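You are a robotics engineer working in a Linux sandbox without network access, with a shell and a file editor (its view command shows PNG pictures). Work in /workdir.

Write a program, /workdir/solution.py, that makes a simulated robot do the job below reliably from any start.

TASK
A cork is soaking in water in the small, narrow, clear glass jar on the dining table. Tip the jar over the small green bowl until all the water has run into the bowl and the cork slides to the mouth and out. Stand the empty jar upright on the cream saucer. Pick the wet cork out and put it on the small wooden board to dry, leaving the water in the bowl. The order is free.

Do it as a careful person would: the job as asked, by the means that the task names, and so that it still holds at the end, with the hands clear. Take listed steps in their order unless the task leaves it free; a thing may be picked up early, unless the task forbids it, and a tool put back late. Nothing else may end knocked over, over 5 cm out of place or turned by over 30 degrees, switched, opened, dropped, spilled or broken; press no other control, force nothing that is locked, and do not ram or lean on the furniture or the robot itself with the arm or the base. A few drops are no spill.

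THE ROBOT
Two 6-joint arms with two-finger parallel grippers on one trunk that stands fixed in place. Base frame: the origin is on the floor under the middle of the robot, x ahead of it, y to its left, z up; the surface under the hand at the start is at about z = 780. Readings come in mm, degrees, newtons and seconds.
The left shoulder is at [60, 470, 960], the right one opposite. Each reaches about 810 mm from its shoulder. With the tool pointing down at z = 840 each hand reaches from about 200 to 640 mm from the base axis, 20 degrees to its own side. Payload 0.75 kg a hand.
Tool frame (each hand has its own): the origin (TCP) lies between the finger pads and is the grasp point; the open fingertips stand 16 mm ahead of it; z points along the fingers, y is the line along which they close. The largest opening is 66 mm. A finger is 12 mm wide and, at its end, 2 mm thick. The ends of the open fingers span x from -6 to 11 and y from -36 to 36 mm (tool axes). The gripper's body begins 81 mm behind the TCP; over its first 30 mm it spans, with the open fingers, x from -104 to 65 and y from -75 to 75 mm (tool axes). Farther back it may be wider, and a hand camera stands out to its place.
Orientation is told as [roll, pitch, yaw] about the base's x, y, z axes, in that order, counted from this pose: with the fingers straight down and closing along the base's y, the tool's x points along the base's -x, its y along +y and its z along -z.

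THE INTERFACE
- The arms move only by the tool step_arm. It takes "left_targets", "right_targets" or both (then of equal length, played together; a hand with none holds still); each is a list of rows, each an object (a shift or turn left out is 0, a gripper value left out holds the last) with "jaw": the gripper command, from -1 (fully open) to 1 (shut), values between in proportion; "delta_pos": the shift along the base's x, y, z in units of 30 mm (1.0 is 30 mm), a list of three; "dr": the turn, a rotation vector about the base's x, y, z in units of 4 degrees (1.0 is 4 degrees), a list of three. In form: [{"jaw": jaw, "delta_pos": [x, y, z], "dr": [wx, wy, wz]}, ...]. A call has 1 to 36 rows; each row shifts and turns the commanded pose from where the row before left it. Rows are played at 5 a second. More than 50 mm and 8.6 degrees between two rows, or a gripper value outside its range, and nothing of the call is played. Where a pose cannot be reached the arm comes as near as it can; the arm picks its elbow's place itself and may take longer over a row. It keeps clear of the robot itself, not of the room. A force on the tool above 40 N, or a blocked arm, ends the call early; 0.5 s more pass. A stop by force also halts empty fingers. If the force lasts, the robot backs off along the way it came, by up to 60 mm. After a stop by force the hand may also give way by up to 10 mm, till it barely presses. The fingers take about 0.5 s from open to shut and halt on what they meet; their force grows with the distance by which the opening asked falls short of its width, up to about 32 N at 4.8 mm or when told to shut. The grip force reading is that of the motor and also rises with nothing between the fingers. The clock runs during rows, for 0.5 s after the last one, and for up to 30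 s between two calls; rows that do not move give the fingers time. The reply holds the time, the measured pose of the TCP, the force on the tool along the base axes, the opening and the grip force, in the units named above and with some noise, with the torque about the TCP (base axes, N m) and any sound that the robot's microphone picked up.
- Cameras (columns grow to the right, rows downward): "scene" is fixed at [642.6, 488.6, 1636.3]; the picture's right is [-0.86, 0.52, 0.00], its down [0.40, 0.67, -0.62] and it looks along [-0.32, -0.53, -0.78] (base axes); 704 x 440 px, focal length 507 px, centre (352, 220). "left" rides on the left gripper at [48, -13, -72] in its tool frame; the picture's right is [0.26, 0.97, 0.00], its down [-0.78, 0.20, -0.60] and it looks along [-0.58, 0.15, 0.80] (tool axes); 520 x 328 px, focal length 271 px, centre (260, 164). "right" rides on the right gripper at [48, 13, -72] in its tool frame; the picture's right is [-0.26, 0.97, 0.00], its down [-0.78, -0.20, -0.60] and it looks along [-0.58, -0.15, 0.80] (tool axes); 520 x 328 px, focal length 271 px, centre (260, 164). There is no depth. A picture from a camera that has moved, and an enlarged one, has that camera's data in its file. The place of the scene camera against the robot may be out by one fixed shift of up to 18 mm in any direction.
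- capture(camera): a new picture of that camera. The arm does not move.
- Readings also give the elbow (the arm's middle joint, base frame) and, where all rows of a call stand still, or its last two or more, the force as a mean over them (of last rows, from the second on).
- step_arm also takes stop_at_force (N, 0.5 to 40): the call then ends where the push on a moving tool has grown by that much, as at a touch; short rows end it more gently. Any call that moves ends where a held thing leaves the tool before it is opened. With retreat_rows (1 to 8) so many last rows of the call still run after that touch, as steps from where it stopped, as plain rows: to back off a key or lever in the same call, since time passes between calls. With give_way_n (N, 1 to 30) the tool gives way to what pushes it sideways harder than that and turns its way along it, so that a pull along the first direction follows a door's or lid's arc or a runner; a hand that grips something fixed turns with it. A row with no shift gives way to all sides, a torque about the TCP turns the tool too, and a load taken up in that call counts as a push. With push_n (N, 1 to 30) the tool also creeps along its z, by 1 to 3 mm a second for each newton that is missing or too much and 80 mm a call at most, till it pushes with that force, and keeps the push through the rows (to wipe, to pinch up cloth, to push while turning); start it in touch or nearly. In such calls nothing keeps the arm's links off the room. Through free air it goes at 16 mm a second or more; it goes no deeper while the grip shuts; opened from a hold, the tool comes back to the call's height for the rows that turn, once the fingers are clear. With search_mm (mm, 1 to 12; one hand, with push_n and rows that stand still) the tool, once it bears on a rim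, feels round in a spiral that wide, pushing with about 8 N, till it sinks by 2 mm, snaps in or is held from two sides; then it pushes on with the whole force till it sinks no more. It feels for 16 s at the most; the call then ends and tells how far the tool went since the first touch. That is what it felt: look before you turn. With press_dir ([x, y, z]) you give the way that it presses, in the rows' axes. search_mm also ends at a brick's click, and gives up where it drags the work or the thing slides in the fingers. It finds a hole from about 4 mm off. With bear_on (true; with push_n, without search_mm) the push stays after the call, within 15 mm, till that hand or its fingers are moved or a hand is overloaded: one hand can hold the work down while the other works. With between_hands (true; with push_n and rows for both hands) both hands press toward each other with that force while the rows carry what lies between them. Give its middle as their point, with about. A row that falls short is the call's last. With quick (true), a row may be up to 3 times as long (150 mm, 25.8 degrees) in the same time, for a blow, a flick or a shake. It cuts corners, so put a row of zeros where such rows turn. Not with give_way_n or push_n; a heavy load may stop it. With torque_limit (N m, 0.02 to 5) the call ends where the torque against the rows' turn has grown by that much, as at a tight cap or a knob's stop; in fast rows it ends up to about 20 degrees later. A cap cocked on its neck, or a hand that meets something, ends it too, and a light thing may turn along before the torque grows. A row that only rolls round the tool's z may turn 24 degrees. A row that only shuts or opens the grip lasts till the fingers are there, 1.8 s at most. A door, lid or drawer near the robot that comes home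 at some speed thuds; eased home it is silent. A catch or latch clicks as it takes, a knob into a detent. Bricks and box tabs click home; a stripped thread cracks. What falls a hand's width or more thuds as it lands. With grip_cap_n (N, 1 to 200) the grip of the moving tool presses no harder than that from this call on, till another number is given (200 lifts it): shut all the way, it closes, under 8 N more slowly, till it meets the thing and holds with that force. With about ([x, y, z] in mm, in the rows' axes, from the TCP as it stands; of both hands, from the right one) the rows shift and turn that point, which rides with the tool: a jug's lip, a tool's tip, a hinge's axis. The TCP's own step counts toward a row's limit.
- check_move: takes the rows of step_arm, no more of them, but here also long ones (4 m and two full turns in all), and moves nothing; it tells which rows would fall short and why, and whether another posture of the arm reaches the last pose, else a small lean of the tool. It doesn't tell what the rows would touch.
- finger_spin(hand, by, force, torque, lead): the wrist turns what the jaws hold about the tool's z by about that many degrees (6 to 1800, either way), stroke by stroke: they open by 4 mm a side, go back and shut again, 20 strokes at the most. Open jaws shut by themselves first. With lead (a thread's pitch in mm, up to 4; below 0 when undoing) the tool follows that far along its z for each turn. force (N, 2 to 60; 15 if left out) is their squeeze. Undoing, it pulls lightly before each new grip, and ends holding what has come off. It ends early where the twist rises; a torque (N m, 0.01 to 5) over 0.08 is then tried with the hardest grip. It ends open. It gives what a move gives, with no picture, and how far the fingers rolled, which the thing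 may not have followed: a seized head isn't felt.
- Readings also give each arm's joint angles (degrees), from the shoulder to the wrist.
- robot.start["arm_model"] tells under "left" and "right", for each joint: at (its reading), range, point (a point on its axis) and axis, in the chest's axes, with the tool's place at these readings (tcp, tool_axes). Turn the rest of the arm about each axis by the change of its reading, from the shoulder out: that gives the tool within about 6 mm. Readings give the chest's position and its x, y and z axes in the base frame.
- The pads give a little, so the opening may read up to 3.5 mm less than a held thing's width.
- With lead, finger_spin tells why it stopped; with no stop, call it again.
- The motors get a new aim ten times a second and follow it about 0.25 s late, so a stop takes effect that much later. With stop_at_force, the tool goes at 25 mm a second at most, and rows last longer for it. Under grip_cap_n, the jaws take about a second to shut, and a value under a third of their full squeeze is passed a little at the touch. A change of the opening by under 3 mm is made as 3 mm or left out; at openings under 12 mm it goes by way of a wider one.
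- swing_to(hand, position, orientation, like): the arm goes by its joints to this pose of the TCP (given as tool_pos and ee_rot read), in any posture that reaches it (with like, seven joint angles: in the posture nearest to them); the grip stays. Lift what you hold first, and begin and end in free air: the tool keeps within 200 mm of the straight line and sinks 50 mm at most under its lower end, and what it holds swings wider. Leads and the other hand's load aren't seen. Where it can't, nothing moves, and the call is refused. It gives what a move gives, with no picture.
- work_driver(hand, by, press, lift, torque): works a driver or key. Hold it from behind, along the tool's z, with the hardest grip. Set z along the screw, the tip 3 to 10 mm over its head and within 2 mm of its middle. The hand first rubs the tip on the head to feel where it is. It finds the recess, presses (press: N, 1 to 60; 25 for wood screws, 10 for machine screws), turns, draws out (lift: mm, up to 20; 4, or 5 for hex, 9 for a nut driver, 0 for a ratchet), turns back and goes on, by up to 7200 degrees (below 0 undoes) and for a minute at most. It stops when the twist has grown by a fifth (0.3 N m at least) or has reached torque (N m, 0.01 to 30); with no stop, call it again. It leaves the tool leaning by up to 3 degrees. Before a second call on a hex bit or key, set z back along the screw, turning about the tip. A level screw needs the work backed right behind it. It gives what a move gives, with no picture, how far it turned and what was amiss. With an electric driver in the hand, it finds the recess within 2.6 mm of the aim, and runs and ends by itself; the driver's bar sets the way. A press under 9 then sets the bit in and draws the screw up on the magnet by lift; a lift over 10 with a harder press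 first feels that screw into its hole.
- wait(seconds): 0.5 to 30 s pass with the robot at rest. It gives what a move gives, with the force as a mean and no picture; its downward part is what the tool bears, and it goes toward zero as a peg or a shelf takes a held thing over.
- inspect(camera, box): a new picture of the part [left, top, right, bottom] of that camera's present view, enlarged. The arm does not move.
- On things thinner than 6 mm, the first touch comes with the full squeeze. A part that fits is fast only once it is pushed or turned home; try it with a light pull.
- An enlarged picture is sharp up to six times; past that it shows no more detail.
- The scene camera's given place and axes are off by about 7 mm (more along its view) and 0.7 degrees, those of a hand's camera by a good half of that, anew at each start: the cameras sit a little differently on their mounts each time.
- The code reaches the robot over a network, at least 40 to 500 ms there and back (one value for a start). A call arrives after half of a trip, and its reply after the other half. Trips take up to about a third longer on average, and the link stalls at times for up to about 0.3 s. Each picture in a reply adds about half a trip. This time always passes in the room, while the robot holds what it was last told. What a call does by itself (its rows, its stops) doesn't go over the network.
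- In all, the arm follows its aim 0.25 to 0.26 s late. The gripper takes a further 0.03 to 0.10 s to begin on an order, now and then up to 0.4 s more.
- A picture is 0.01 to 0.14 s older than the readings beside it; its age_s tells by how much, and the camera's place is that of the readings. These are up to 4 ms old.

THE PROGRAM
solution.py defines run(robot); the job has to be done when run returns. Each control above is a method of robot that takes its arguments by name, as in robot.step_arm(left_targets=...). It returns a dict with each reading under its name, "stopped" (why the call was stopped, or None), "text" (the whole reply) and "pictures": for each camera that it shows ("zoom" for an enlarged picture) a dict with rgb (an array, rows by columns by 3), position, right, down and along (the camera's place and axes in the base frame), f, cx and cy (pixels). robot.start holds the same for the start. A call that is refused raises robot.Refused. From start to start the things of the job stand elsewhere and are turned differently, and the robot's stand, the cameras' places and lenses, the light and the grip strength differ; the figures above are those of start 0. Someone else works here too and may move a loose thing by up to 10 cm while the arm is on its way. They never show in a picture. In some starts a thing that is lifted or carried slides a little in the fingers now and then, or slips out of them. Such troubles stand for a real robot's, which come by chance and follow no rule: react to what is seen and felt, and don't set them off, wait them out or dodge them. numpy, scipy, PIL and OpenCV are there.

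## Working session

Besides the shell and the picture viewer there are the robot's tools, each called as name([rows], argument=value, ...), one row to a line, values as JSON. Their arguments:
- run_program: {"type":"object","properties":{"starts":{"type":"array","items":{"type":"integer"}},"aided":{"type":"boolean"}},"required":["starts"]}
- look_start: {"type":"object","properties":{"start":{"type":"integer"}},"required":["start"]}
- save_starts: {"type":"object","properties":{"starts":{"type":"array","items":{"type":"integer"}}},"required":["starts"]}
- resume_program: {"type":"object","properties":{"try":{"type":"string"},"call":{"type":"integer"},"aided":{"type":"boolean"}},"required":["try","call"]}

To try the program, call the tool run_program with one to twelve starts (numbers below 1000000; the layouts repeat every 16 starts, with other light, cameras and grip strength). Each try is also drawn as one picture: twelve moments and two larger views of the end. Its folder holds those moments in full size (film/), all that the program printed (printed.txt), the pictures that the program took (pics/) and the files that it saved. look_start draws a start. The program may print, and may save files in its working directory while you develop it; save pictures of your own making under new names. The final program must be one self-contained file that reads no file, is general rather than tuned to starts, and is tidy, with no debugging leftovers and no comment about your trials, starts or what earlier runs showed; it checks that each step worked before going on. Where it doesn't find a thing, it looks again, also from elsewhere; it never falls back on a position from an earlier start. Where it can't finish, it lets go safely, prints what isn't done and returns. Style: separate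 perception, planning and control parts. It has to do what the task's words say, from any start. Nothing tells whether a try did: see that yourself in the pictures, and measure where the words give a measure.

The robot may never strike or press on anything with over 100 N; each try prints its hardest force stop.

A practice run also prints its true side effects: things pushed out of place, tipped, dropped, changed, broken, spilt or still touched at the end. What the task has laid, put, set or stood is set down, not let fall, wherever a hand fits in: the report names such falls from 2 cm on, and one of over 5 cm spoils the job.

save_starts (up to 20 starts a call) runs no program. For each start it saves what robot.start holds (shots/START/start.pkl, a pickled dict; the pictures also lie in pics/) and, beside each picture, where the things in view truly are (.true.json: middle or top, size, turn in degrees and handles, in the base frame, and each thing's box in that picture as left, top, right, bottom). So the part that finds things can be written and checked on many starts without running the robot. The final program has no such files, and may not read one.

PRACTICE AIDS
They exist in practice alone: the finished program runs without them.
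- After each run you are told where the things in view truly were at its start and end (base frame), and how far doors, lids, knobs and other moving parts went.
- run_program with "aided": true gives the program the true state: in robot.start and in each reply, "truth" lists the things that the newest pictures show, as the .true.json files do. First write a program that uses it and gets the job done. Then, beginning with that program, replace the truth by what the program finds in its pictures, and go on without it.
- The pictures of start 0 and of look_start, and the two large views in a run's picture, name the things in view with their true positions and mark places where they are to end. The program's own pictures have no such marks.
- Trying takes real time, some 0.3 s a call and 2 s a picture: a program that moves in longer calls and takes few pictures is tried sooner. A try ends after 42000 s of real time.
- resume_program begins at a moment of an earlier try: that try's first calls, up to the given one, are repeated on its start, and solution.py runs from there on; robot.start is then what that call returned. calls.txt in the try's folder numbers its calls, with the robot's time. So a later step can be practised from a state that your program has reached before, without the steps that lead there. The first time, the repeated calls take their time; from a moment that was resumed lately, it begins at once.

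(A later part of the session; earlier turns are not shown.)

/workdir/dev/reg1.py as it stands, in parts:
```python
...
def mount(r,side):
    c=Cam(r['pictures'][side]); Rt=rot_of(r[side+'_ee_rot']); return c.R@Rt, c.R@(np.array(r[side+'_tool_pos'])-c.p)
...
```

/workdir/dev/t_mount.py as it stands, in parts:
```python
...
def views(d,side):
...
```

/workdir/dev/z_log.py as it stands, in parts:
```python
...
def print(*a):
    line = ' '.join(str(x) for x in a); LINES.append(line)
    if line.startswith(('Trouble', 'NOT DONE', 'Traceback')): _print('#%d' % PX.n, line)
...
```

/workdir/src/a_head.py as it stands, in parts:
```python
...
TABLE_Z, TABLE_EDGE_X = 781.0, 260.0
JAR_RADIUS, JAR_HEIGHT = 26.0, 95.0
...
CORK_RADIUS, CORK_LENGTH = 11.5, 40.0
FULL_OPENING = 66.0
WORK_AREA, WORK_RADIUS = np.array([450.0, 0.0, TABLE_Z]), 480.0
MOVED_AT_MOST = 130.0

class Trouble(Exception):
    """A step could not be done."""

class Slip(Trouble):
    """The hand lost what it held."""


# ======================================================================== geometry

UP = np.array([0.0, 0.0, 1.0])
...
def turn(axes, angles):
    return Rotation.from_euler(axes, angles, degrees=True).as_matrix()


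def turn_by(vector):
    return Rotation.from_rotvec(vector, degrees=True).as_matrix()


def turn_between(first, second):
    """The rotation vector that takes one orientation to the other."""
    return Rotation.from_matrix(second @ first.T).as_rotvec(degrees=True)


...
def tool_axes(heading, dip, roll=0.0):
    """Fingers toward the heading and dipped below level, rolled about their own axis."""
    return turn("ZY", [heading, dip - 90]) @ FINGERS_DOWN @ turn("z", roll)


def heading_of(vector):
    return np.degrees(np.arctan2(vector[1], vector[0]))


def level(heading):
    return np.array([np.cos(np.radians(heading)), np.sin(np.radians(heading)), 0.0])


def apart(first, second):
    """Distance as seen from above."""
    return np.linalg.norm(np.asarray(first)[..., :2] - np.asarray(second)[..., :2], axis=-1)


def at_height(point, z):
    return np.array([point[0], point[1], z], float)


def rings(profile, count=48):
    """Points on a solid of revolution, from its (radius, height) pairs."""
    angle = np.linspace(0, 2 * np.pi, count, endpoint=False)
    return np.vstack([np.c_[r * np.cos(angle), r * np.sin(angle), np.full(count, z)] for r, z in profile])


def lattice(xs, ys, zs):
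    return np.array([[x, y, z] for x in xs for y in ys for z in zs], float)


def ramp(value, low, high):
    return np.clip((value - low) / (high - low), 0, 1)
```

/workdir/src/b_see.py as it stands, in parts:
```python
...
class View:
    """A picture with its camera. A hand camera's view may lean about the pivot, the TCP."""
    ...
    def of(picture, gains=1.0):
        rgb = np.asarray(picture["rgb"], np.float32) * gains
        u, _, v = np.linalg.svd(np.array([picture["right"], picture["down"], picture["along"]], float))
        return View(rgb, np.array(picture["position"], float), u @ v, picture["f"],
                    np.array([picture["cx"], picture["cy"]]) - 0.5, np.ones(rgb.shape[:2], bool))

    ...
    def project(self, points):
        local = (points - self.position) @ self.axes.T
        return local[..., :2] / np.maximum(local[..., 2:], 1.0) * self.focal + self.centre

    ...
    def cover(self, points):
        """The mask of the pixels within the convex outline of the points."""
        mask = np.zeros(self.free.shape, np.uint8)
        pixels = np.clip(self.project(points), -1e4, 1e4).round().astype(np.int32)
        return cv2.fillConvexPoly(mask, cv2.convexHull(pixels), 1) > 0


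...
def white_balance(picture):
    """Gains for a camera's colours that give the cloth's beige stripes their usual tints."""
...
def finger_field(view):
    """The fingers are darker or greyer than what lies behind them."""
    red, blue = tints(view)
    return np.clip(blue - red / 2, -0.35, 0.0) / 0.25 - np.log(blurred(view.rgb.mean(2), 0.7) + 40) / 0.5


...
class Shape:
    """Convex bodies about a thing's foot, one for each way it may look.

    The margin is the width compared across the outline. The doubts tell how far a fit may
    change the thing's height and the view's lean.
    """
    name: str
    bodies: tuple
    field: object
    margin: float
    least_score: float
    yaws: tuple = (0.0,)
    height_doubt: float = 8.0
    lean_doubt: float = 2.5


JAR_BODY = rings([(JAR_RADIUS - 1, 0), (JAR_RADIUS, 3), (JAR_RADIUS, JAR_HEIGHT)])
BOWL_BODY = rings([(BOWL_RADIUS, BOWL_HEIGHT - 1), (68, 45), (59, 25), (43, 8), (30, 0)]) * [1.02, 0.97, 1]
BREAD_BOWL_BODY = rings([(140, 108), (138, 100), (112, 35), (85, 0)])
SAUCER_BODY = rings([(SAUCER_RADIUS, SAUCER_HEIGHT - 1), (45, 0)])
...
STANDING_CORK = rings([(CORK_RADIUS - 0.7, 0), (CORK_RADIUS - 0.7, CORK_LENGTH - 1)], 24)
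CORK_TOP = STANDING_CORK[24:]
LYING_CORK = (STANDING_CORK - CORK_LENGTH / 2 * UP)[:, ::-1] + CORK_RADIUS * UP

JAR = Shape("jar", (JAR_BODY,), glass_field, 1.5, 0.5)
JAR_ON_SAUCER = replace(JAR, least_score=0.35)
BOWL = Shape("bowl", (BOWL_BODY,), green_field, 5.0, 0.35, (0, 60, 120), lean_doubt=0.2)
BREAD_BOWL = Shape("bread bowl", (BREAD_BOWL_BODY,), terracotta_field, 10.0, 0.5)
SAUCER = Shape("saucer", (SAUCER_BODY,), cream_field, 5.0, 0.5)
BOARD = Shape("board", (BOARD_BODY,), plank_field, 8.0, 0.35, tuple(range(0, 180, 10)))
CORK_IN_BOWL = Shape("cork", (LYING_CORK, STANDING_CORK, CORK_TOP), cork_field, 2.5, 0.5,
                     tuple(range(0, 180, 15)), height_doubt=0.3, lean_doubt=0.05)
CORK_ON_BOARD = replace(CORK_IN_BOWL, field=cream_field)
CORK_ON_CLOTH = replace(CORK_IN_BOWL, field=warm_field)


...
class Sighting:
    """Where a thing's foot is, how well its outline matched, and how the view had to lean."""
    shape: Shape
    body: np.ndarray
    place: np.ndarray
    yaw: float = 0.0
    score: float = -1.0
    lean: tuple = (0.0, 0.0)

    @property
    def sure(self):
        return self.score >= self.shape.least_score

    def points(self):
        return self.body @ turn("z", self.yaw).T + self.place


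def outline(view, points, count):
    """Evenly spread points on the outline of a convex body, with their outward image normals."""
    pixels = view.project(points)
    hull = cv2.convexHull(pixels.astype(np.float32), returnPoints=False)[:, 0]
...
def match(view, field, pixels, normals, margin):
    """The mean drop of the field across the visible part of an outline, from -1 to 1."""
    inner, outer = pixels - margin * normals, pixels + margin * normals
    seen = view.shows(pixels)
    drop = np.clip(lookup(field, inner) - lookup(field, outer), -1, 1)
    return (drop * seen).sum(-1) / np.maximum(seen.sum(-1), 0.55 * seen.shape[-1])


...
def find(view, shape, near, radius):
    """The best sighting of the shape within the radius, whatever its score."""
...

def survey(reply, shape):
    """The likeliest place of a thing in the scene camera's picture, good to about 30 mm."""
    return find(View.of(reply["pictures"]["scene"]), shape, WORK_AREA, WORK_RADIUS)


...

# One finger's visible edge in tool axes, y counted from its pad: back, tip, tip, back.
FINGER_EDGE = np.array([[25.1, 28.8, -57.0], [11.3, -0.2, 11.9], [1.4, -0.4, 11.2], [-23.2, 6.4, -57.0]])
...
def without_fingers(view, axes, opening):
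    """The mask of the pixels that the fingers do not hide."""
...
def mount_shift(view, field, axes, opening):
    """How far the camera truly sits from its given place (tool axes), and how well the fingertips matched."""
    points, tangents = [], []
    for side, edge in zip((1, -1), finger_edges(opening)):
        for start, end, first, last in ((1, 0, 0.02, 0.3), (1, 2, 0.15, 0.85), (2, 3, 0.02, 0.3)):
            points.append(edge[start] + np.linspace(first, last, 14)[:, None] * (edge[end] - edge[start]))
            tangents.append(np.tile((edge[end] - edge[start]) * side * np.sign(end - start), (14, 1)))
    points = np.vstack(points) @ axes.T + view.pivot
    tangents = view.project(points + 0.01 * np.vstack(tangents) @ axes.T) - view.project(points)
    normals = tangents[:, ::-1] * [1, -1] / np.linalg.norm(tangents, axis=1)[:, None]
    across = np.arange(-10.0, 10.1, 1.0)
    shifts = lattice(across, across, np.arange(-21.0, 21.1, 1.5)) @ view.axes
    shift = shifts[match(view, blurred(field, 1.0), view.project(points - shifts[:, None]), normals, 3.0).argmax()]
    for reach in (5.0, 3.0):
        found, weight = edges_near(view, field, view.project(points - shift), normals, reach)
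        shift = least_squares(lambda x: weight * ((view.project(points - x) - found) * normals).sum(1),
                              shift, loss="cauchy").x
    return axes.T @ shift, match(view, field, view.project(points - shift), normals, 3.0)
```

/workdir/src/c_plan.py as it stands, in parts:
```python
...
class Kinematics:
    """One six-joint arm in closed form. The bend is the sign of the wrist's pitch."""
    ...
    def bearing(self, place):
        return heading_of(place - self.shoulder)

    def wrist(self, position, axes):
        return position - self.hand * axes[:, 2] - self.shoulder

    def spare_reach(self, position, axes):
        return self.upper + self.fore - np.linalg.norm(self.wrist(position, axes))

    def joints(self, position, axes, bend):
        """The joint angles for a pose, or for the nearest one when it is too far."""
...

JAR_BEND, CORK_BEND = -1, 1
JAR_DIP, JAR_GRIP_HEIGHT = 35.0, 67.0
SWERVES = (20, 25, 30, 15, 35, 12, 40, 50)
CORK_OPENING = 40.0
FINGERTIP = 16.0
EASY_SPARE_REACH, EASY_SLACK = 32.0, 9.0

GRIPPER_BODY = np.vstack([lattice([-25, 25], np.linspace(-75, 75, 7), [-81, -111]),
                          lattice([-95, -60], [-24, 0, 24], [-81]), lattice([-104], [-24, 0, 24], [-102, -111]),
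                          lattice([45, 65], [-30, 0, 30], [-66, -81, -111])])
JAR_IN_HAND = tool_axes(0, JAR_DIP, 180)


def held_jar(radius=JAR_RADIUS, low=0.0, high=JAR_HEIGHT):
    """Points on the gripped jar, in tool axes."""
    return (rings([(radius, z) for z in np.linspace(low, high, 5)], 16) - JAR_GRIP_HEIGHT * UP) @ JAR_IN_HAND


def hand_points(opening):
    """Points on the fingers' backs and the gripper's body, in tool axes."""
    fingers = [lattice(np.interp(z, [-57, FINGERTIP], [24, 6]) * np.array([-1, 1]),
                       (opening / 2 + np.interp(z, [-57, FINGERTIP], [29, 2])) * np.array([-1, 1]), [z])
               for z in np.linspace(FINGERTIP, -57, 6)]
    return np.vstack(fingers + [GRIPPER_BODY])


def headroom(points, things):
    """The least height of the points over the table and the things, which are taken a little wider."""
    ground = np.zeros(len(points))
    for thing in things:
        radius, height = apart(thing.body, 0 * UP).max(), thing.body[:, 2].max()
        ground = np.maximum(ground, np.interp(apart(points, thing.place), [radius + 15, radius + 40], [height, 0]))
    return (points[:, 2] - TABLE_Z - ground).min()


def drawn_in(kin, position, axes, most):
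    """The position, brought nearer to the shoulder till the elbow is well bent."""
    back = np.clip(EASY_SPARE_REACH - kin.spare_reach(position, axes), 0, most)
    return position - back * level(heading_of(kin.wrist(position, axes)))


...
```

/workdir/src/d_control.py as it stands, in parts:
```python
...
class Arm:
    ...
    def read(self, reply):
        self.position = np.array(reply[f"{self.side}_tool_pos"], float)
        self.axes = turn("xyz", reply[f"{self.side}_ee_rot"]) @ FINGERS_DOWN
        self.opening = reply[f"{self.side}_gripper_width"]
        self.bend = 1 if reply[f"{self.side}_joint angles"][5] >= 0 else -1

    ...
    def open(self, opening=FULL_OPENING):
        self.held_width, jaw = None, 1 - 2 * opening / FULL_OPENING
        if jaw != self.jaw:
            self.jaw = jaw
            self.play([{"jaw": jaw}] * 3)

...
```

```bash
cd /workdir; cp -r src dev/src_005b; python - <<'EOF'
import re
p='src/b_see.py'; s=open(p).read()
s=s.replace('''LYING_CORK = (STANDING_CORK - CORK_LENGTH / 2 * UP)[:, ::-1] + CORK_RADIUS * UP
''','''LYING_CORK = (STANDING_CORK - CORK_LENGTH / 2 * UP)[:, ::-1] + CORK_RADIUS * UP
LEANING_CORK = (STANDING_CORK - CORK_LENGTH / 2 * UP) @ turn("y", 65).T + (CORK_RADIUS + 7) * UP
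''')
s=s.replace('''JAR = Shape("jar", (JAR_BODY,), glass_field, 1.5, 0.5)''','''JAR = Shape("jar", (JAR_BODY,), glass_field, 1.5, 0.6)''')
s=s.replace('''CORK_IN_BOWL = Shape("cork", (LYING_CORK, STANDING_CORK, CORK_TOP), cork_field, 2.5, 0.5,
                     tuple(range(0, 180, 15)), height_doubt=0.3, lean_doubt=0.05)
CORK_ON_BOARD = replace(CORK_IN_BOWL, field=cream_field)
CORK_ON_CLOTH = replace(CORK_IN_BOWL, field=warm_field)
''','''CORK_ON_CLOTH = Shape("cork", (LYING_CORK, STANDING_CORK, CORK_TOP), warm_field, 2.5, 0.5,
                      tuple(range(0, 360, 15)), height_doubt=0.3, lean_doubt=0.05)
CORK_ON_BOARD = replace(CORK_ON_CLOTH, field=cream_field)
CORK_IN_BOWL = replace(CORK_ON_CLOTH, field=cork_field, bodies=(*CORK_ON_CLOTH.bodies, LEANING_CORK))
''')
s=s.replace('''    def points(self):
        return self.body @ turn("z", self.yaw).T + self.place
''','''    @property
    def radius(self):
        return apart(self.body, 0 * UP).max()

    @property
    def height(self):
        return self.body[:, 2].max()

    def points(self):
        return self.body @ turn("z", self.yaw).T + self.place
''')
a=s.index('def survey('); b=s.index("# One finger's visible edge")
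s=s[:a]+'''def share(view, field, points):
    """The mean of a field over the visible pixels within the points' outline."""
    within = view.cover(points) & view.free
    return field(view, points.mean(0))[within].sum() / max(within.sum(), 1)


class Scene:
    """Where the things stand: roughly by the scene camera, then better by the hands' cameras."""

    def __init__(self, picture):
        self.gains, self.shift = white_balance(picture), np.zeros(3)
        self.things = {shape: self.survey(picture, shape) for shape in (BOWL, SAUCER, BOARD)}
        bread_bowl = self.survey(picture, BREAD_BOWL)
        if bread_bowl.sure and self.has_room_for(bread_bowl):
            self.things[BREAD_BOWL] = bread_bowl

    def __getitem__(self, shape):
        return self.things[shape]

    def __iter__(self):
        return iter(self.things.values())

    def survey(self, picture, shape):
        seen = find(View.of(picture, self.gains), shape, WORK_AREA, WORK_RADIUS)
        return replace(seen, place=seen.place + self.shift)

    def has_room_for(self, seen):
        return seen.place[0] > TABLE_EDGE_X and all(apart(seen.place, thing.place) > thing.radius for thing in self)

    def note(self, seen):
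        """Take a hand's sighting. The first one tells by how much the scene camera is out."""
        error = (seen.place - self[seen.shape].place) * [1, 1, 0]
        if not self.shift.any() and np.linalg.norm(error) < SCENE_ERROR:
            self.shift = error
            self.things = {thing.shape: replace(thing, place=thing.place + error) for thing in self}
        self.things[seen.shape] = seen


'''+s[b:]
s=s.replace('''    """How far the camera truly sits from its given place (tool axes), and how well the fingertips matched."""''','''    """How far the camera truly sits from its given place, in tool axes."""''')
s=s.replace('''    return axes.T @ shift, match(view, field, view.project(points - shift), normals, 3.0)
''','''    return axes.T @ shift


class HandCamera:
    """Turns a hand's pictures into views. The open fingers in them tell how the camera sits on its mount."""

    def __init__(self, picture, position, axes, opening):
        view = View.of(picture)
        self.place, self.axes = axes.T @ (view.position - position), view.axes @ axes
        self.gains, self.shift, self.finger_fields = white_balance(picture), np.zeros(3), []
        self.view(picture, opening)

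    def view(self, picture, opening):
        view = View.of(picture, self.gains)
        axes = view.axes.T @ self.axes
        view.pivot = view.position - axes @ self.place
        if opening > FULL_OPENING - 2 and len(self.finger_fields) < 6:
            self.finger_fields.append(finger_field(view))
            self.shift = mount_shift(view, np.mean(self.finger_fields, axis=0), axes, FULL_OPENING)
        view.position = view.position + axes @ self.shift
        view.free = without_fingers(view, axes, opening)
        return view
''')
s=s.rstrip('\n')+'\n'
open(p,'w').write(s)

p='src/a_head.py'; s=open(p).read()
s=s.replace("MOVED_AT_MOST = 130.0","MOVED_AT_MOST, SCENE_ERROR = 130.0, 70.0")
s=s.replace('''class Slip(Trouble):
    """The hand lost what it held."""


''','')
open(p,'w').write(s)

p='src/c_plan.py'; s=open(p).read()
a=s.index('JAR_BEND, CORK_BEND')
s=s[:a]+'''JAR_BEND, CORK_BEND = -1, 1
JAR_DIP, JAR_GRIP_HEIGHT = 35.0, 65.0
SWERVES = (20, 25, 30, 15, 35, 12, 40, 50)
STAND_OFF, STAND_OFF_HEIGHT = 132.0, 55.0
CORK_OPENING = 40.0
FINGERTIP = 16.0
EASY_SPARE_REACH, EASY_SLACK, CLEARANCE = 32.0, 9.0, 18.0

GRIPPER_BODY = np.vstack([lattice([-25, 25], np.linspace(-75, 75, 7), [-81, -111]),
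                          lattice([-95, -60], [-24, 0, 24], [-81]), lattice([-104], [-24, 0, 24], [-102, -111]),
                          lattice([45, 65], [-30, 0, 30], [-66, -81, -111])])
JAR_IN_HAND = tool_axes(0, JAR_DIP, 180)


def held_jar(radius=JAR_RADIUS, low=0.0, high=JAR_HEIGHT):
    """Points on the gripped jar, in tool axes."""
    return (rings([(radius, z) for z in np.linspace(low, high, 5)], 16) - JAR_GRIP_HEIGHT * UP) @ JAR_IN_HAND


def hand_points(opening):
    """Points on the fingers' backs and the gripper's body, in tool axes."""
    fingers = [lattice(np.interp(z, [-57, FINGERTIP], [24, 6]) * np.array([-1, 1]),
                       (opening / 2 + np.interp(z, [-57, FINGERTIP], [29, 2])) * np.array([-1, 1]), [z])
               for z in np.linspace(FINGERTIP, -57, 6)]
    return np.vstack(fingers + [GRIPPER_BODY])


def headroom(points, things):
    """The least height of the points over the table and the things, which are taken a little wider."""
    ground = np.full(len(points), TABLE_Z)
    for thing in things:
        top = max(thing.place[2], TABLE_Z) + thing.height
        ground = np.maximum(ground, np.interp(apart(points, thing.place) - thing.radius, [15, 40], [top, TABLE_Z]))
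    return (points[:, 2] - ground).min()


def drawn_in(kin, position, axes, most):
    """The position, brought nearer to the shoulder till the elbow is well bent."""
    back = np.clip(EASY_SPARE_REACH - kin.spare_reach(position, axes), 0, most)
    return position - back * level(heading_of(kin.wrist(position, axes)))


def straight(start, end, speed):
    """Poses, one for each row, that ease along a straight line. The speed is in mm for a row."""
    shift, twist = end[0] - start[0], turn_between(start[1], end[1])
    count = int(np.ceil(max(np.linalg.norm(shift), 5 * np.linalg.norm(twist), 1.0) / speed))
    shares = np.sin(np.arange(1, count + 1) / count * np.pi / 2) ** 2
    return [(start[0] + part * shift, turn_by(part * twist) @ start[1]) for part in shares]


def route(kin, start, end, points, things, speed):
    """A straight way if the points (tool axes) keep clear of the things on it, else one up, across and down."""
    line = straight(start, end, 8.0)
    lack = max(CLEARANCE - headroom(points @ axes.T + position, things) for position, axes in line)
    raised = [(drawn_in(kin, position + lack * UP, axes, 10.0), axes) for position, axes in (start, end)]
    stops = [start, *raised, end] if lack > 3 else [start, end]
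    return [pose for first, second in zip(stops, stops[1:]) for pose in straight(first, second, speed)]


def jar_axes(kin, place, swerve, dip=JAR_DIP, roll=0.0):
    """The side grip, camera uppermost. The swerve from the shoulder's bearing keeps the wrist bent."""
    return tool_axes(kin.bearing(place) + swerve, dip, 180 + roll)


def upright_jar_pose(kin, foot, height, things):
    """The hand's pose that much over its grip on a jar standing at the foot."""
    position = foot + JAR_GRIP_HEIGHT * UP

    def merit(swerve):
        axes = jar_axes(kin, foot, swerve)
        slack = min(kin.slack(position + lift * UP, axes, JAR_BEND) for lift in (0, 100))
        return min(slack, headroom(hand_points(FULL_OPENING) @ axes.T + position, things) - 5, EASY_SLACK)

    axes = jar_axes(kin, foot, max(SWERVES, key=merit))
    return drawn_in(kin, position + height * UP, axes, max(0.0, height - 60)), axes


def pour_pose(kin, scene, swerve, roll, last_dip):
    """The lowest safe pose at that roll. The jar starts beside the bowl; its lip moves to the middle as it tips."""
    bowl, dip = scene[BOWL], np.interp(roll, [60, 175], [JAR_DIP, last_dip])
    axes = jar_axes(kin, bowl.place, swerve, dip, roll)
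    jar_up = axes @ JAR_IN_HAND[2]
    tilt = np.arccos(min(1.0, jar_up[2]))
    flow = level(heading_of(jar_axes(kin, bowl.place, swerve, dip, max(roll, 60)) @ JAR_IN_HAND[2]))
    lip = (JAR_HEIGHT - JAR_GRIP_HEIGHT) * jar_up + JAR_RADIUS * (flow * np.cos(tilt) - UP * np.sin(tilt))
    beside = bowl.place - STAND_OFF * level(heading_of(axes[:, 2]) - 50)
    over = drawn_in(kin, bowl.place - 4 * flow - lip + 90 * UP, axes, 12.0)
    position = at_height(beside + (over - beside) * ramp(np.degrees(tilt), 10, 68),
                         TABLE_Z + JAR_GRIP_HEIGHT + STAND_OFF_HEIGHT)
    points = np.vstack([hand_points(2 * JAR_RADIUS), held_jar()]) @ axes.T + position
    return position + max(0.0, CLEARANCE + 4 - headroom(points, scene)) * UP, axes


def pour_path(kin, scene, last_dip):
    """Poses, one for each row, that turn the jar mouth down: slowly while the water runs."""
    def merit(swerve):
        poses = [pour_pose(kin, scene, swerve, roll, last_dip) for roll in np.linspace(0, 175, 12)]
        slack = min(kin.slack(*pose, JAR_BEND) for pose in poses)
        return slack > 0, min(slack, EASY_SLACK) - max(position[2] for position, _ in poses) // 10

    swerve = max(SWERVES, key=merit)
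    if not merit(swerve)[0]:
        raise Trouble("the bowl is out of reach for pouring")
    rolls = np.r_[np.arange(0, 70, 5), np.arange(70, 130, 3), np.linspace(130, 175, 10)]
    return [pour_pose(kin, scene, swerve, roll, last_dip) for roll in rolls]


def steep_axes(kin, place, heading):
    """Fingers down with the tool's x against the heading, tilted away from the shoulder as the reach needs."""
    for tilt in range(0, 45, 3):
        axes = turn_by(level(kin.bearing(place) - 90) * tilt) @ tool_axes(heading, 90)
        if min(kin.slack(place + lift * UP, axes, CORK_BEND) for lift in (0, 130)) > EASY_SLACK:
            break
    return axes


def overhead_pose(kin, place, height, axes=None):
    """A pose that much over the place, drawn back so that the fingers do not hide it."""
    axes = steep_axes(kin, place, kin.bearing(place)) if axes is None else axes
    position = place + height * UP + level(heading_of(axes[:, 0])) * 0.4 * max(0.0, height - 60)
    return drawn_in(kin, position, axes, max(0.0, height - 100)), axes


def cork_axes(kin, cork, heading):
    """The fingers close across a lying cork; of its two ends, the one nearer to the heading is taken."""
    if cork.radius > CORK_LENGTH / 2 - 3:
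        heading += (cork.yaw - heading + 90) % 180 - 90
    return steep_axes(kin, cork.place, heading)


def cork_grip_point(cork, axes, bowl):
    """A point under the cork's top; in the bowl, shifted inward as far as the inner finger can spare."""
    point = cork.place + np.interp(cork.height, [22, 36, 39], [11, 20, 27]) * UP
    if cork.shape is not CORK_IN_BOWL:
        return point
    along, across = (level(heading_of(axes[:, k])) for k in (0, 1))
    inward, play = bowl.place - point, CORK_OPENING / 2 - CORK_RADIUS - 5
    return point + across * np.clip(inward @ across / 4, -play, play) + along * np.clip(inward @ along / 4, -4, 4)
'''
open(p,'w').write(s)
EOF
cat > dev/t_plan3.py <<'EOF'
from common import *
import S as M
r=pickle.load(open('/workdir/shots/0/start.pkl','rb')); L=Kinematics(r,'left')
BB=rings([(np.interp(z,[0,40,111],[80,120,140]),z) for z in range(0,112,8)]+[(rr,125) for rr in (30,60,90)],120)
BW=rings([(np.interp(z,[0,8,25,45,61],[30,43,59,68,70]),z) for z in range(0,62,4)],120)
from scipy.spatial import cKDTree
for s in range(16):
    TT=json.load(open(f'/workdir/shots/{s}/pics/000_scene.true.json'))['things']; T={t['name']:at_height(t['centre'],781) for t in TT}
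    out=[]
    for known in (0,1):
        sc=Scene.__new__(Scene); sc.things={BOWL:Sighting(BOWL,BOWL_BODY,T['bowl']),SAUCER:Sighting(SAUCER,SAUCER_BODY,T['saucer'])}
        bread=T['glass jar']+[334,-94,0]
        if known: sc.things[BREAD_BOWL]=Sighting(BREAD_BOWL,BREAD_BOWL_BODY,bread)
        t=time.time(); P=pour_path(L,sc,6.); t=time.time()-t; pts=[np.vstack([hand_points(52),held_jar()])@a.T+p for p,a in P]
        gap=min(cKDTree(BB+bread).query(x)[0].min() for x in pts); g2=min(cKDTree(BW+T['bowl']).query(x)[0].min() for x in pts)
        out.append('sw %2.0f bread %3.0f bowl %2.0f slack %2.0f zmax %3.0f'%(heading_of(P[0][1][:,2])-L.bearing(T['bowl']),gap,g2,min(L.slack(p,a,-1) for p,a in P),max(p[2] for p,a in P)-781))
    print(s,T['bowl'][:2],(T['bowl']-T['glass jar'])[:2],(P[0][0]-T['glass jar'])[:2],' | '.join(out),'%.2fs'%t)
    if s in(0,8):
        for p,a in P[::3]:
            up=a@JAR_IN_HAND[2]; J=held_jar(26,95,95)@a.T+p; lip=J[J[:,2].argmin()]-T['bowl']
            print('   ',p-T['bowl'],L.joints(p,a,-1),'tilt %.0f'%np.degrees(np.arccos(min(1,up[2]))),'lip',lip,'r %.0f'%np.linalg.norm(lip[:2]))
EOF
cd dev; python t_plan3.py
```

```text
0 [402. -70.] [ -68. -140.] [-73.4  -8.1] sw 20 bread 158 bowl 22 slack 11 zmax 142 | sw 20 bread 158 bowl 22 slack 11 zmax 142 0.10s
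    [ -5.4 131.9 120. ] [ 56.1  19.3 114.6  64.3 -16.7 127.5] tilt 0 lip [ 15.2 116.  150. ] r 117
    [ -4.1 127.5 120. ] [ 56.3  19.9 113.6  65.9 -16.7 111. ] tilt 12 lip [-26.7 105.3 143.8] r 109
    [  3.9 105.  120. ] [ 57.1  23.1 107.9  74.9 -16.4  87.2] tilt 24 lip [-24.7  83.1 136.7] r 87
    [ 12.9  83.1 130.4] [ 57.7  25.3 101.5  89.7 -16.3  57.1] tilt 37 lip [-14.5  55.6 139.2] r 57
    [ 22.1  60.8 135.2] [ 58.3  28.5  94.8 101.6 -17.1  30.1] tilt 48 lip [ -9.7  37.1 135.7] r 38
    [ 31.9  36.  130.3] [ 59.1  33.2  89.5  92.7 -18.2  25.8] tilt 60 lip [ -2.1  16.8 123. ] r 17
    [ 37.8  17.6 121.8] [ 59.8  37.3  85.4  86.4 -19.2  23.1] tilt 68 lip [  3.6   1.9 109.2] r 4
    [ 37.1  13.6 120. ] [ 60.3  38.1  85.7  77.3 -20.5  23.3] tilt 76 lip [  3.6   1.7 102.3] r 4
    [ 35.2  10.5 120. ] [ 60.8  38.7  86.3  69.7 -22.4  22. ] tilt 84 lip [ 3.4  2.7 97.6] r 4
    [ 32.5   7.6 120. ] [ 61.4  39.2  86.9  63.4 -24.6  19.5] tilt 91 lip [ 3.2  3.9 93.4] r 5
    [ 29.    4.8 120. ] [ 62.1  39.8  87.5  58.2 -27.2  15.8] tilt 99 lip [ 3.1  5.3 89.9] r 6
    [ 25.    2.4 121.4] [ 62.8  40.2  88.2  54.3 -29.8  11. ] tilt 107 lip [ 4.2 -3.  88.1] r 5
    [ 18.7  -0.4 131.9] [ 63.8  39.8  89.2  50.9 -33.3   1.3] tilt 117 lip [ 4.   0.2 95. ] r 4
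    [ 11.2  -2.3 139.6] [ 64.9  39.8  90.4  47.1 -37.8  -9.8] tilt 128 lip [  2.9  -4.9 100.9] r 6
    [  5.1  -2.5 142.3] [ 65.7  40.4  91.6  43.4 -42.7 -20.9] tilt 137 lip [  5.    1.6 102.8] r 5
1 [418. -43.] [  -2. -163.] [-13.3 -31.5] sw 20 bread  96 bowl 22 slack 11 zmax 142 | sw 20 bread  96 bowl 22 slack 11 zmax 142 0.06s
2 [434. -22.] [ -36. -142.] [-52.6 -11.1] sw 20 bread 128 bowl 22 slack 12 zmax 142 | sw 20 bread 128 bowl 22 slack 12 zmax 142 0.06s
3 [396. -33.] [ -74. -153.] [-82.6 -21.3] sw 20 bread 166 bowl 22 slack 12 zmax 142 | sw 20 bread 166 bowl 22 slack 12 zmax 142 0.06s
4 [401. -67.] [ -19. -137.] [-24.6  -5.1] sw 20 bread 109 bowl 22 slack 11 zmax 142 | sw 20 bread 109 bowl 22 slack 11 zmax 142 0.06s
5 [354. -65.] [ -66. -135.] [-63.2  -3. ] sw 20 bread 155 bowl 22 slack 12 zmax 142 | sw 20 bread 155 bowl 22 slack 12 zmax 142 0.06s
6 [404. -85.] [ -16. -155.] [-20.1 -23.1] sw 20 bread 108 bowl 22 slack 11 zmax 142 | sw 20 bread 108 bowl 22 slack 11 zmax 142 0.06s
7 [ 400. -109.] [ -70. -129.] [-71.   3.] sw 20 bread 159 bowl 22 slack 11 zmax 142 | sw 20 bread 159 bowl 22 slack 11 zmax 142 0.06s
8 [555. -90.] [  85. -160.] [ 58.7 -30.6] sw 20 bread  18 bowl 22 slack  8 zmax 142 | sw 20 bread  22 bowl 22 slack  7 zmax 142 0.06s
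    [-26.3 129.4 120. ] [ 47.3  35.4  85.5 109.4 -16.3  80.9] tilt 0 lip [ -3.4 116.9 150. ] r 117
    [-24.6 125.6 120. ] [ 47.5  36.1  84.3 111.1 -16.6  64.2] tilt 12 lip [-43.4 100.1 143.8] r 109
    [-14.7 106.6 120. ] [ 48.1  39.7  77.5 119.8 -18.5  40.4] tilt 24 lip [-39.5  80.4 136.7] r 90
    [ -4.   88.2 128.3] [ 48.6  43.   69.6 129.9 -21.5  14.9] tilt 37 lip [-26.6  56.8 137.1] r 63
    [  7.1  69.6 128.8] [ 49.   47.5  60.7 136.7 -24.7  -7.3] tilt 48 lip [-20.6  41.1 129.3] r 46
    [ 19.2  48.5 126.4] [ 49.7  53.   52.6 133.7 -25.2 -18. ] tilt 60 lip [-11.3  24.1 119.1] r 27
    [ 27.   32.5 138.9] [ 50.3  56.7  44.2 135.6 -27.5 -29.9] tilt 68 lip [ -4.3  11.6 126.4] r 12
    [ 26.9  28.6 136.5] [ 50.7  57.2  45.1 128.9 -25.5 -32.3] tilt 76 lip [ -4.3  11.6 118.8] r 12
    [ 25.6  25.3 127.1] [ 51.1  57.9  46.8 119.1 -23.5 -31.3] tilt 84 lip [ -4.6  12.5 104.7] r 13
    [ 23.4  22.  120. ] [ 51.6  58.6  48.3 108.5 -22.4 -29.6] tilt 91 lip [-4.9 13.7 93.4] r 15
    [ 21.4  17.7 120. ] [ 52.1  59.2  48.6 100.3 -22.4 -30.5] tilt 99 lip [-4.2 14.  89.9] r 15
    [ 19.3  12.9 121.4] [ 52.7  59.8  48.6  93.  -23.  -32.3] tilt 107 lip [-0.4  4.3 88.1] r 4
    [ 15.6   6.4 131.9] [ 53.5  59.9  48.6  85.1 -24.2 -37.8] tilt 117 lip [ 1.   4.7 95. ] r 5
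    [ 11.1   0.  139.6] [ 54.4  60.3  48.7  76.  -26.2 -44.2] tilt 128 lip [  3.3  -3.9 100.9] r 5
    [  5.4  -1.6 142.3] [ 55.1  60.3  50.8  65.5 -29.1 -48.8] tilt 137 lip [  4.7   2.4 102.8] r 5
9 [504. -34.] [  84. -154.] [ 35.9 -31.1] sw 20 bread  12 bowl 22 slack 11 zmax 142 | sw 30 bread  22 bowl 22 slack 21 zmax 147 0.06s
10 [403. -65.] [ -67. -135.] [-73.1  -3.1] sw 20 bread 157 bowl 22 slack 11 zmax 142 | sw 20 bread 157 bowl 22 slack 11 zmax 142 0.06s
11 [510. -67.] [  40. -137.] [17.2 -7. ] sw 20 bread  53 bowl 22 slack 10 zmax 142 | sw 20 bread  53 bowl 22 slack 10 zmax 142 0.06s
12 [ 514. -120.] [  44. -140.] [26.6 -9.2] sw 20 bread  55 bowl 22 slack  9 zmax 142 | sw 20 bread  55 bowl 22 slack  9 zmax 142 0.06s
13 [ 367. -140.] [-103. -160.] [-95.4 -28.2] sw 20 bread 194 bowl 22 slack 10 zmax 142 | sw 20 bread 194 bowl 22 slack 10 zmax 142 0.06s
14 [ 404. -142.] [ -66. -162.] [-64.5 -30. ] sw 20 bread 158 bowl 22 slack 10 zmax 142 | sw 20 bread 158 bowl 22 slack 10 zmax 142 0.06s
15 [ 446. -130.] [ -74. -150.] [-80.3 -18.2] sw 20 bread 165 bowl 22 slack 10 zmax 142 | sw 20 bread 165 bowl 22 slack 10 zmax 142 0.06s
```

```bash
cd /workdir; python - <<'EOF'
p='src/b_see.py'; s=open(p).read()
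s=s.replace('''    change the thing's height and the view's lean.
''','''    change the thing's height and the view's lean. The berth is kept when passing the thing.
''')
s=s.replace('''    lean_doubt: float = 2.5
''','''    lean_doubt: float = 2.5
    berth: float = 15.0
''')
s=s.replace("terracotta_field, 10.0, 0.5)","terracotta_field, 10.0, 0.5, berth=30.0)")
open(p,'w').write(s)
p='src/c_plan.py'; s=open(p).read()
s=s.replace('''        top = max(thing.place[2], TABLE_Z) + thing.height
        ground = np.maximum(ground, np.interp(apart(points, thing.place) - thing.radius, [15, 40], [top, TABLE_Z]))
''','''        outside = apart(points, thing.place) - thing.radius - thing.shape.berth
        ground = np.maximum(ground, np.interp(outside, [0, 25], [max(thing.place[2], TABLE_Z) + thing.height, TABLE_Z]))
''')
s=s.replace("The least height of the points over the table and the things, which are taken a little wider.","The least height of the points over the table and the things with their berths.")
open(p,'w').write(s)
EOF
cd dev; sed -i 's/if s in(0,8)/if s in(8,9)/' t_plan3.py; python t_plan3.py | sed -n '9,42p'
```

```text
8 [555. -90.] [  85. -160.] [ 58.7 -30.6] sw 20 bread  18 bowl 22 slack  8 zmax 142 | sw 20 bread  37 bowl 22 slack  6 zmax 171 0.06s
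    [-26.3 129.4 120. ] [ 47.3  35.4  85.5 109.4 -16.3  80.9] tilt 0 lip [ -3.4 116.9 150. ] r 117
    [-24.6 125.6 120. ] [ 47.5  36.1  84.3 111.1 -16.6  64.2] tilt 12 lip [-43.4 100.1 143.8] r 109
    [-14.7 106.6 120. ] [ 48.1  39.7  77.5 119.8 -18.5  40.4] tilt 24 lip [-39.5  80.4 136.7] r 90
    [ -4.   88.2 128.3] [ 48.6  43.   69.6 129.9 -21.5  14.9] tilt 37 lip [-26.6  56.8 137.1] r 63
    [  7.1  69.6 128.8] [ 49.   47.5  60.7 136.7 -24.7  -7.3] tilt 48 lip [-20.6  41.1 129.3] r 46
    [ 19.2  48.5 161.7] [ 49.7  50.7  50.2 140.1 -28.6 -25.2] tilt 60 lip [-11.3  24.1 154.4] r 27
    [ 27.   32.5 171.4] [ 50.3  54.9  41.4 141.1 -30.9 -36.2] tilt 68 lip [ -4.3  11.6 158.8] r 12
    [ 26.9  28.6 169.6] [ 50.7  55.1  42.6 135.5 -28.6 -39.6] tilt 76 lip [ -4.3  11.6 151.9] r 12
    [ 25.6  25.3 163.1] [ 51.1  55.4  44.8 127.4 -26.  -40.4] tilt 84 lip [ -4.6  12.5 140.7] r 13
    [ 23.4  22.  154.2] [ 51.6  55.9  47.  117.2 -24.  -39.1] tilt 91 lip [ -4.9  13.7 127.6] r 15
    [ 21.4  17.7 144.8] [ 52.1  57.   48.  106.7 -23.1 -37.4] tilt 99 lip [ -4.2  14.  114.7] r 15
    [ 19.3  12.9 135.8] [ 52.7  58.5  48.5  96.6 -23.1 -36.2] tilt 107 lip [ -0.4   4.3 102.4] r 4
    [ 15.6   6.4 131.9] [ 53.5  59.9  48.6  85.1 -24.2 -37.8] tilt 117 lip [ 1.   4.7 95. ] r 5
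    [ 11.1   0.  139.6] [ 54.4  60.3  48.7  76.  -26.2 -44.2] tilt 128 lip [  3.3  -3.9 100.9] r 5
    [  5.4  -1.6 142.3] [ 55.1  60.3  50.8  65.5 -29.1 -48.8] tilt 137 lip [  4.7   2.4 102.8] r 5
9 [504. -34.] [  84. -154.] [ -3.3 -55. ] sw 20 bread  12 bowl 22 slack 11 zmax 142 | sw 50 bread  37 bowl 22 slack 10 zmax 142 0.06s
    [-87.3  99.  120. ] [ 64.7  31.   93.6 110.7 -53.2 110.1] tilt 0 lip [-61.3  99.7 150. ] r 117
    [-83.5  96.5 120. ] [ 64.4  31.6  92.5 110.9 -53.1  94.4] tilt 12 lip [-87.1  64.9 143.8] r 109
    [-63.1  84.  120. ] [ 62.8  34.9  86.5 112.4 -52.9  75.5] tilt 24 lip [-71.6  49.  136.7] r 87
    [-42.3  72.6 130.4] [ 61.3  37.3  79.7 115.  -53.4  54.9] tilt 37 lip [-46.3  34.1 139.2] r 57
    [-21.1  61.2 135.2] [ 59.9  40.7  72.4 117.4 -54.   34.8] tilt 48 lip [-30.9  22.7 135.7] r 38
    [  2.1  48.1 130.3] [ 59.   46.   65.3 114.5 -54.4  21.7] tilt 60 lip [-12.2  11.7 123. ] r 17
    [ 18.3  37.5 121.8] [ 58.5  50.8  59.1 112.6 -54.7  12.6] tilt 68 lip [  1.6   3.7 109.2] r 4
    [ 20.3  33.9 121.7] [ 58.8  52.   58.3 109.6 -55.1   5.7] tilt 76 lip [  1.7   3.6 104. ] r 4
    [ 20.7  30.3 131.4] [ 59.3  52.1  57.5 107.4 -56.   -2.4] tilt 84 lip [  1.    4.2 109. ] r 4
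    [ 20.4  26.3 134. ] [ 59.8  53.   56.7 104.7 -56.8  -9.6] tilt 91 lip [  0.1   5.  107.5] r 5
    [ 19.5  22.  132.8] [ 60.4  54.2  56.  101.8 -57.6 -16.4] tilt 99 lip [ -0.9   6.1 102.7] r 6
    [ 17.9  17.6 125.1] [ 61.   56.1  55.3  98.7 -58.4 -22.5] tilt 107 lip [ 5.2  0.3 91.7] r 5
    [ 14.8  11.4 131.9] [ 61.9  57.1  54.1  95.4 -60.1 -33.7] tilt 117 lip [ 3.   2.7 95. ] r 4
    [ 10.2   5.3 139.6] [ 62.8  58.2  53.1  91.6 -62.1 -46.7] tilt 128 lip [  5.3  -2.  100.9] r 6
    [  5.5   1.3 142.3] [ 63.6  59.4  52.7  87.4 -64.2 -58.9] tilt 137 lip [  2.9   4.4 102.8] r 5
10 [403. -65.] [ -67. -135.] [-73.1  -3.1] sw 20 bread 157 bowl 22 slack 11 zmax 142 | sw 20 bread 157 bowl 22 slack 11 zmax 142 0.06s
11 [510. -67.] [  40. -137.] [17.2 -7. ] sw 20 bread  53 bowl 22 slack 10 zmax 142 | sw 20 bread  53 bowl 22 slack 10 zmax 142 0.06s
```

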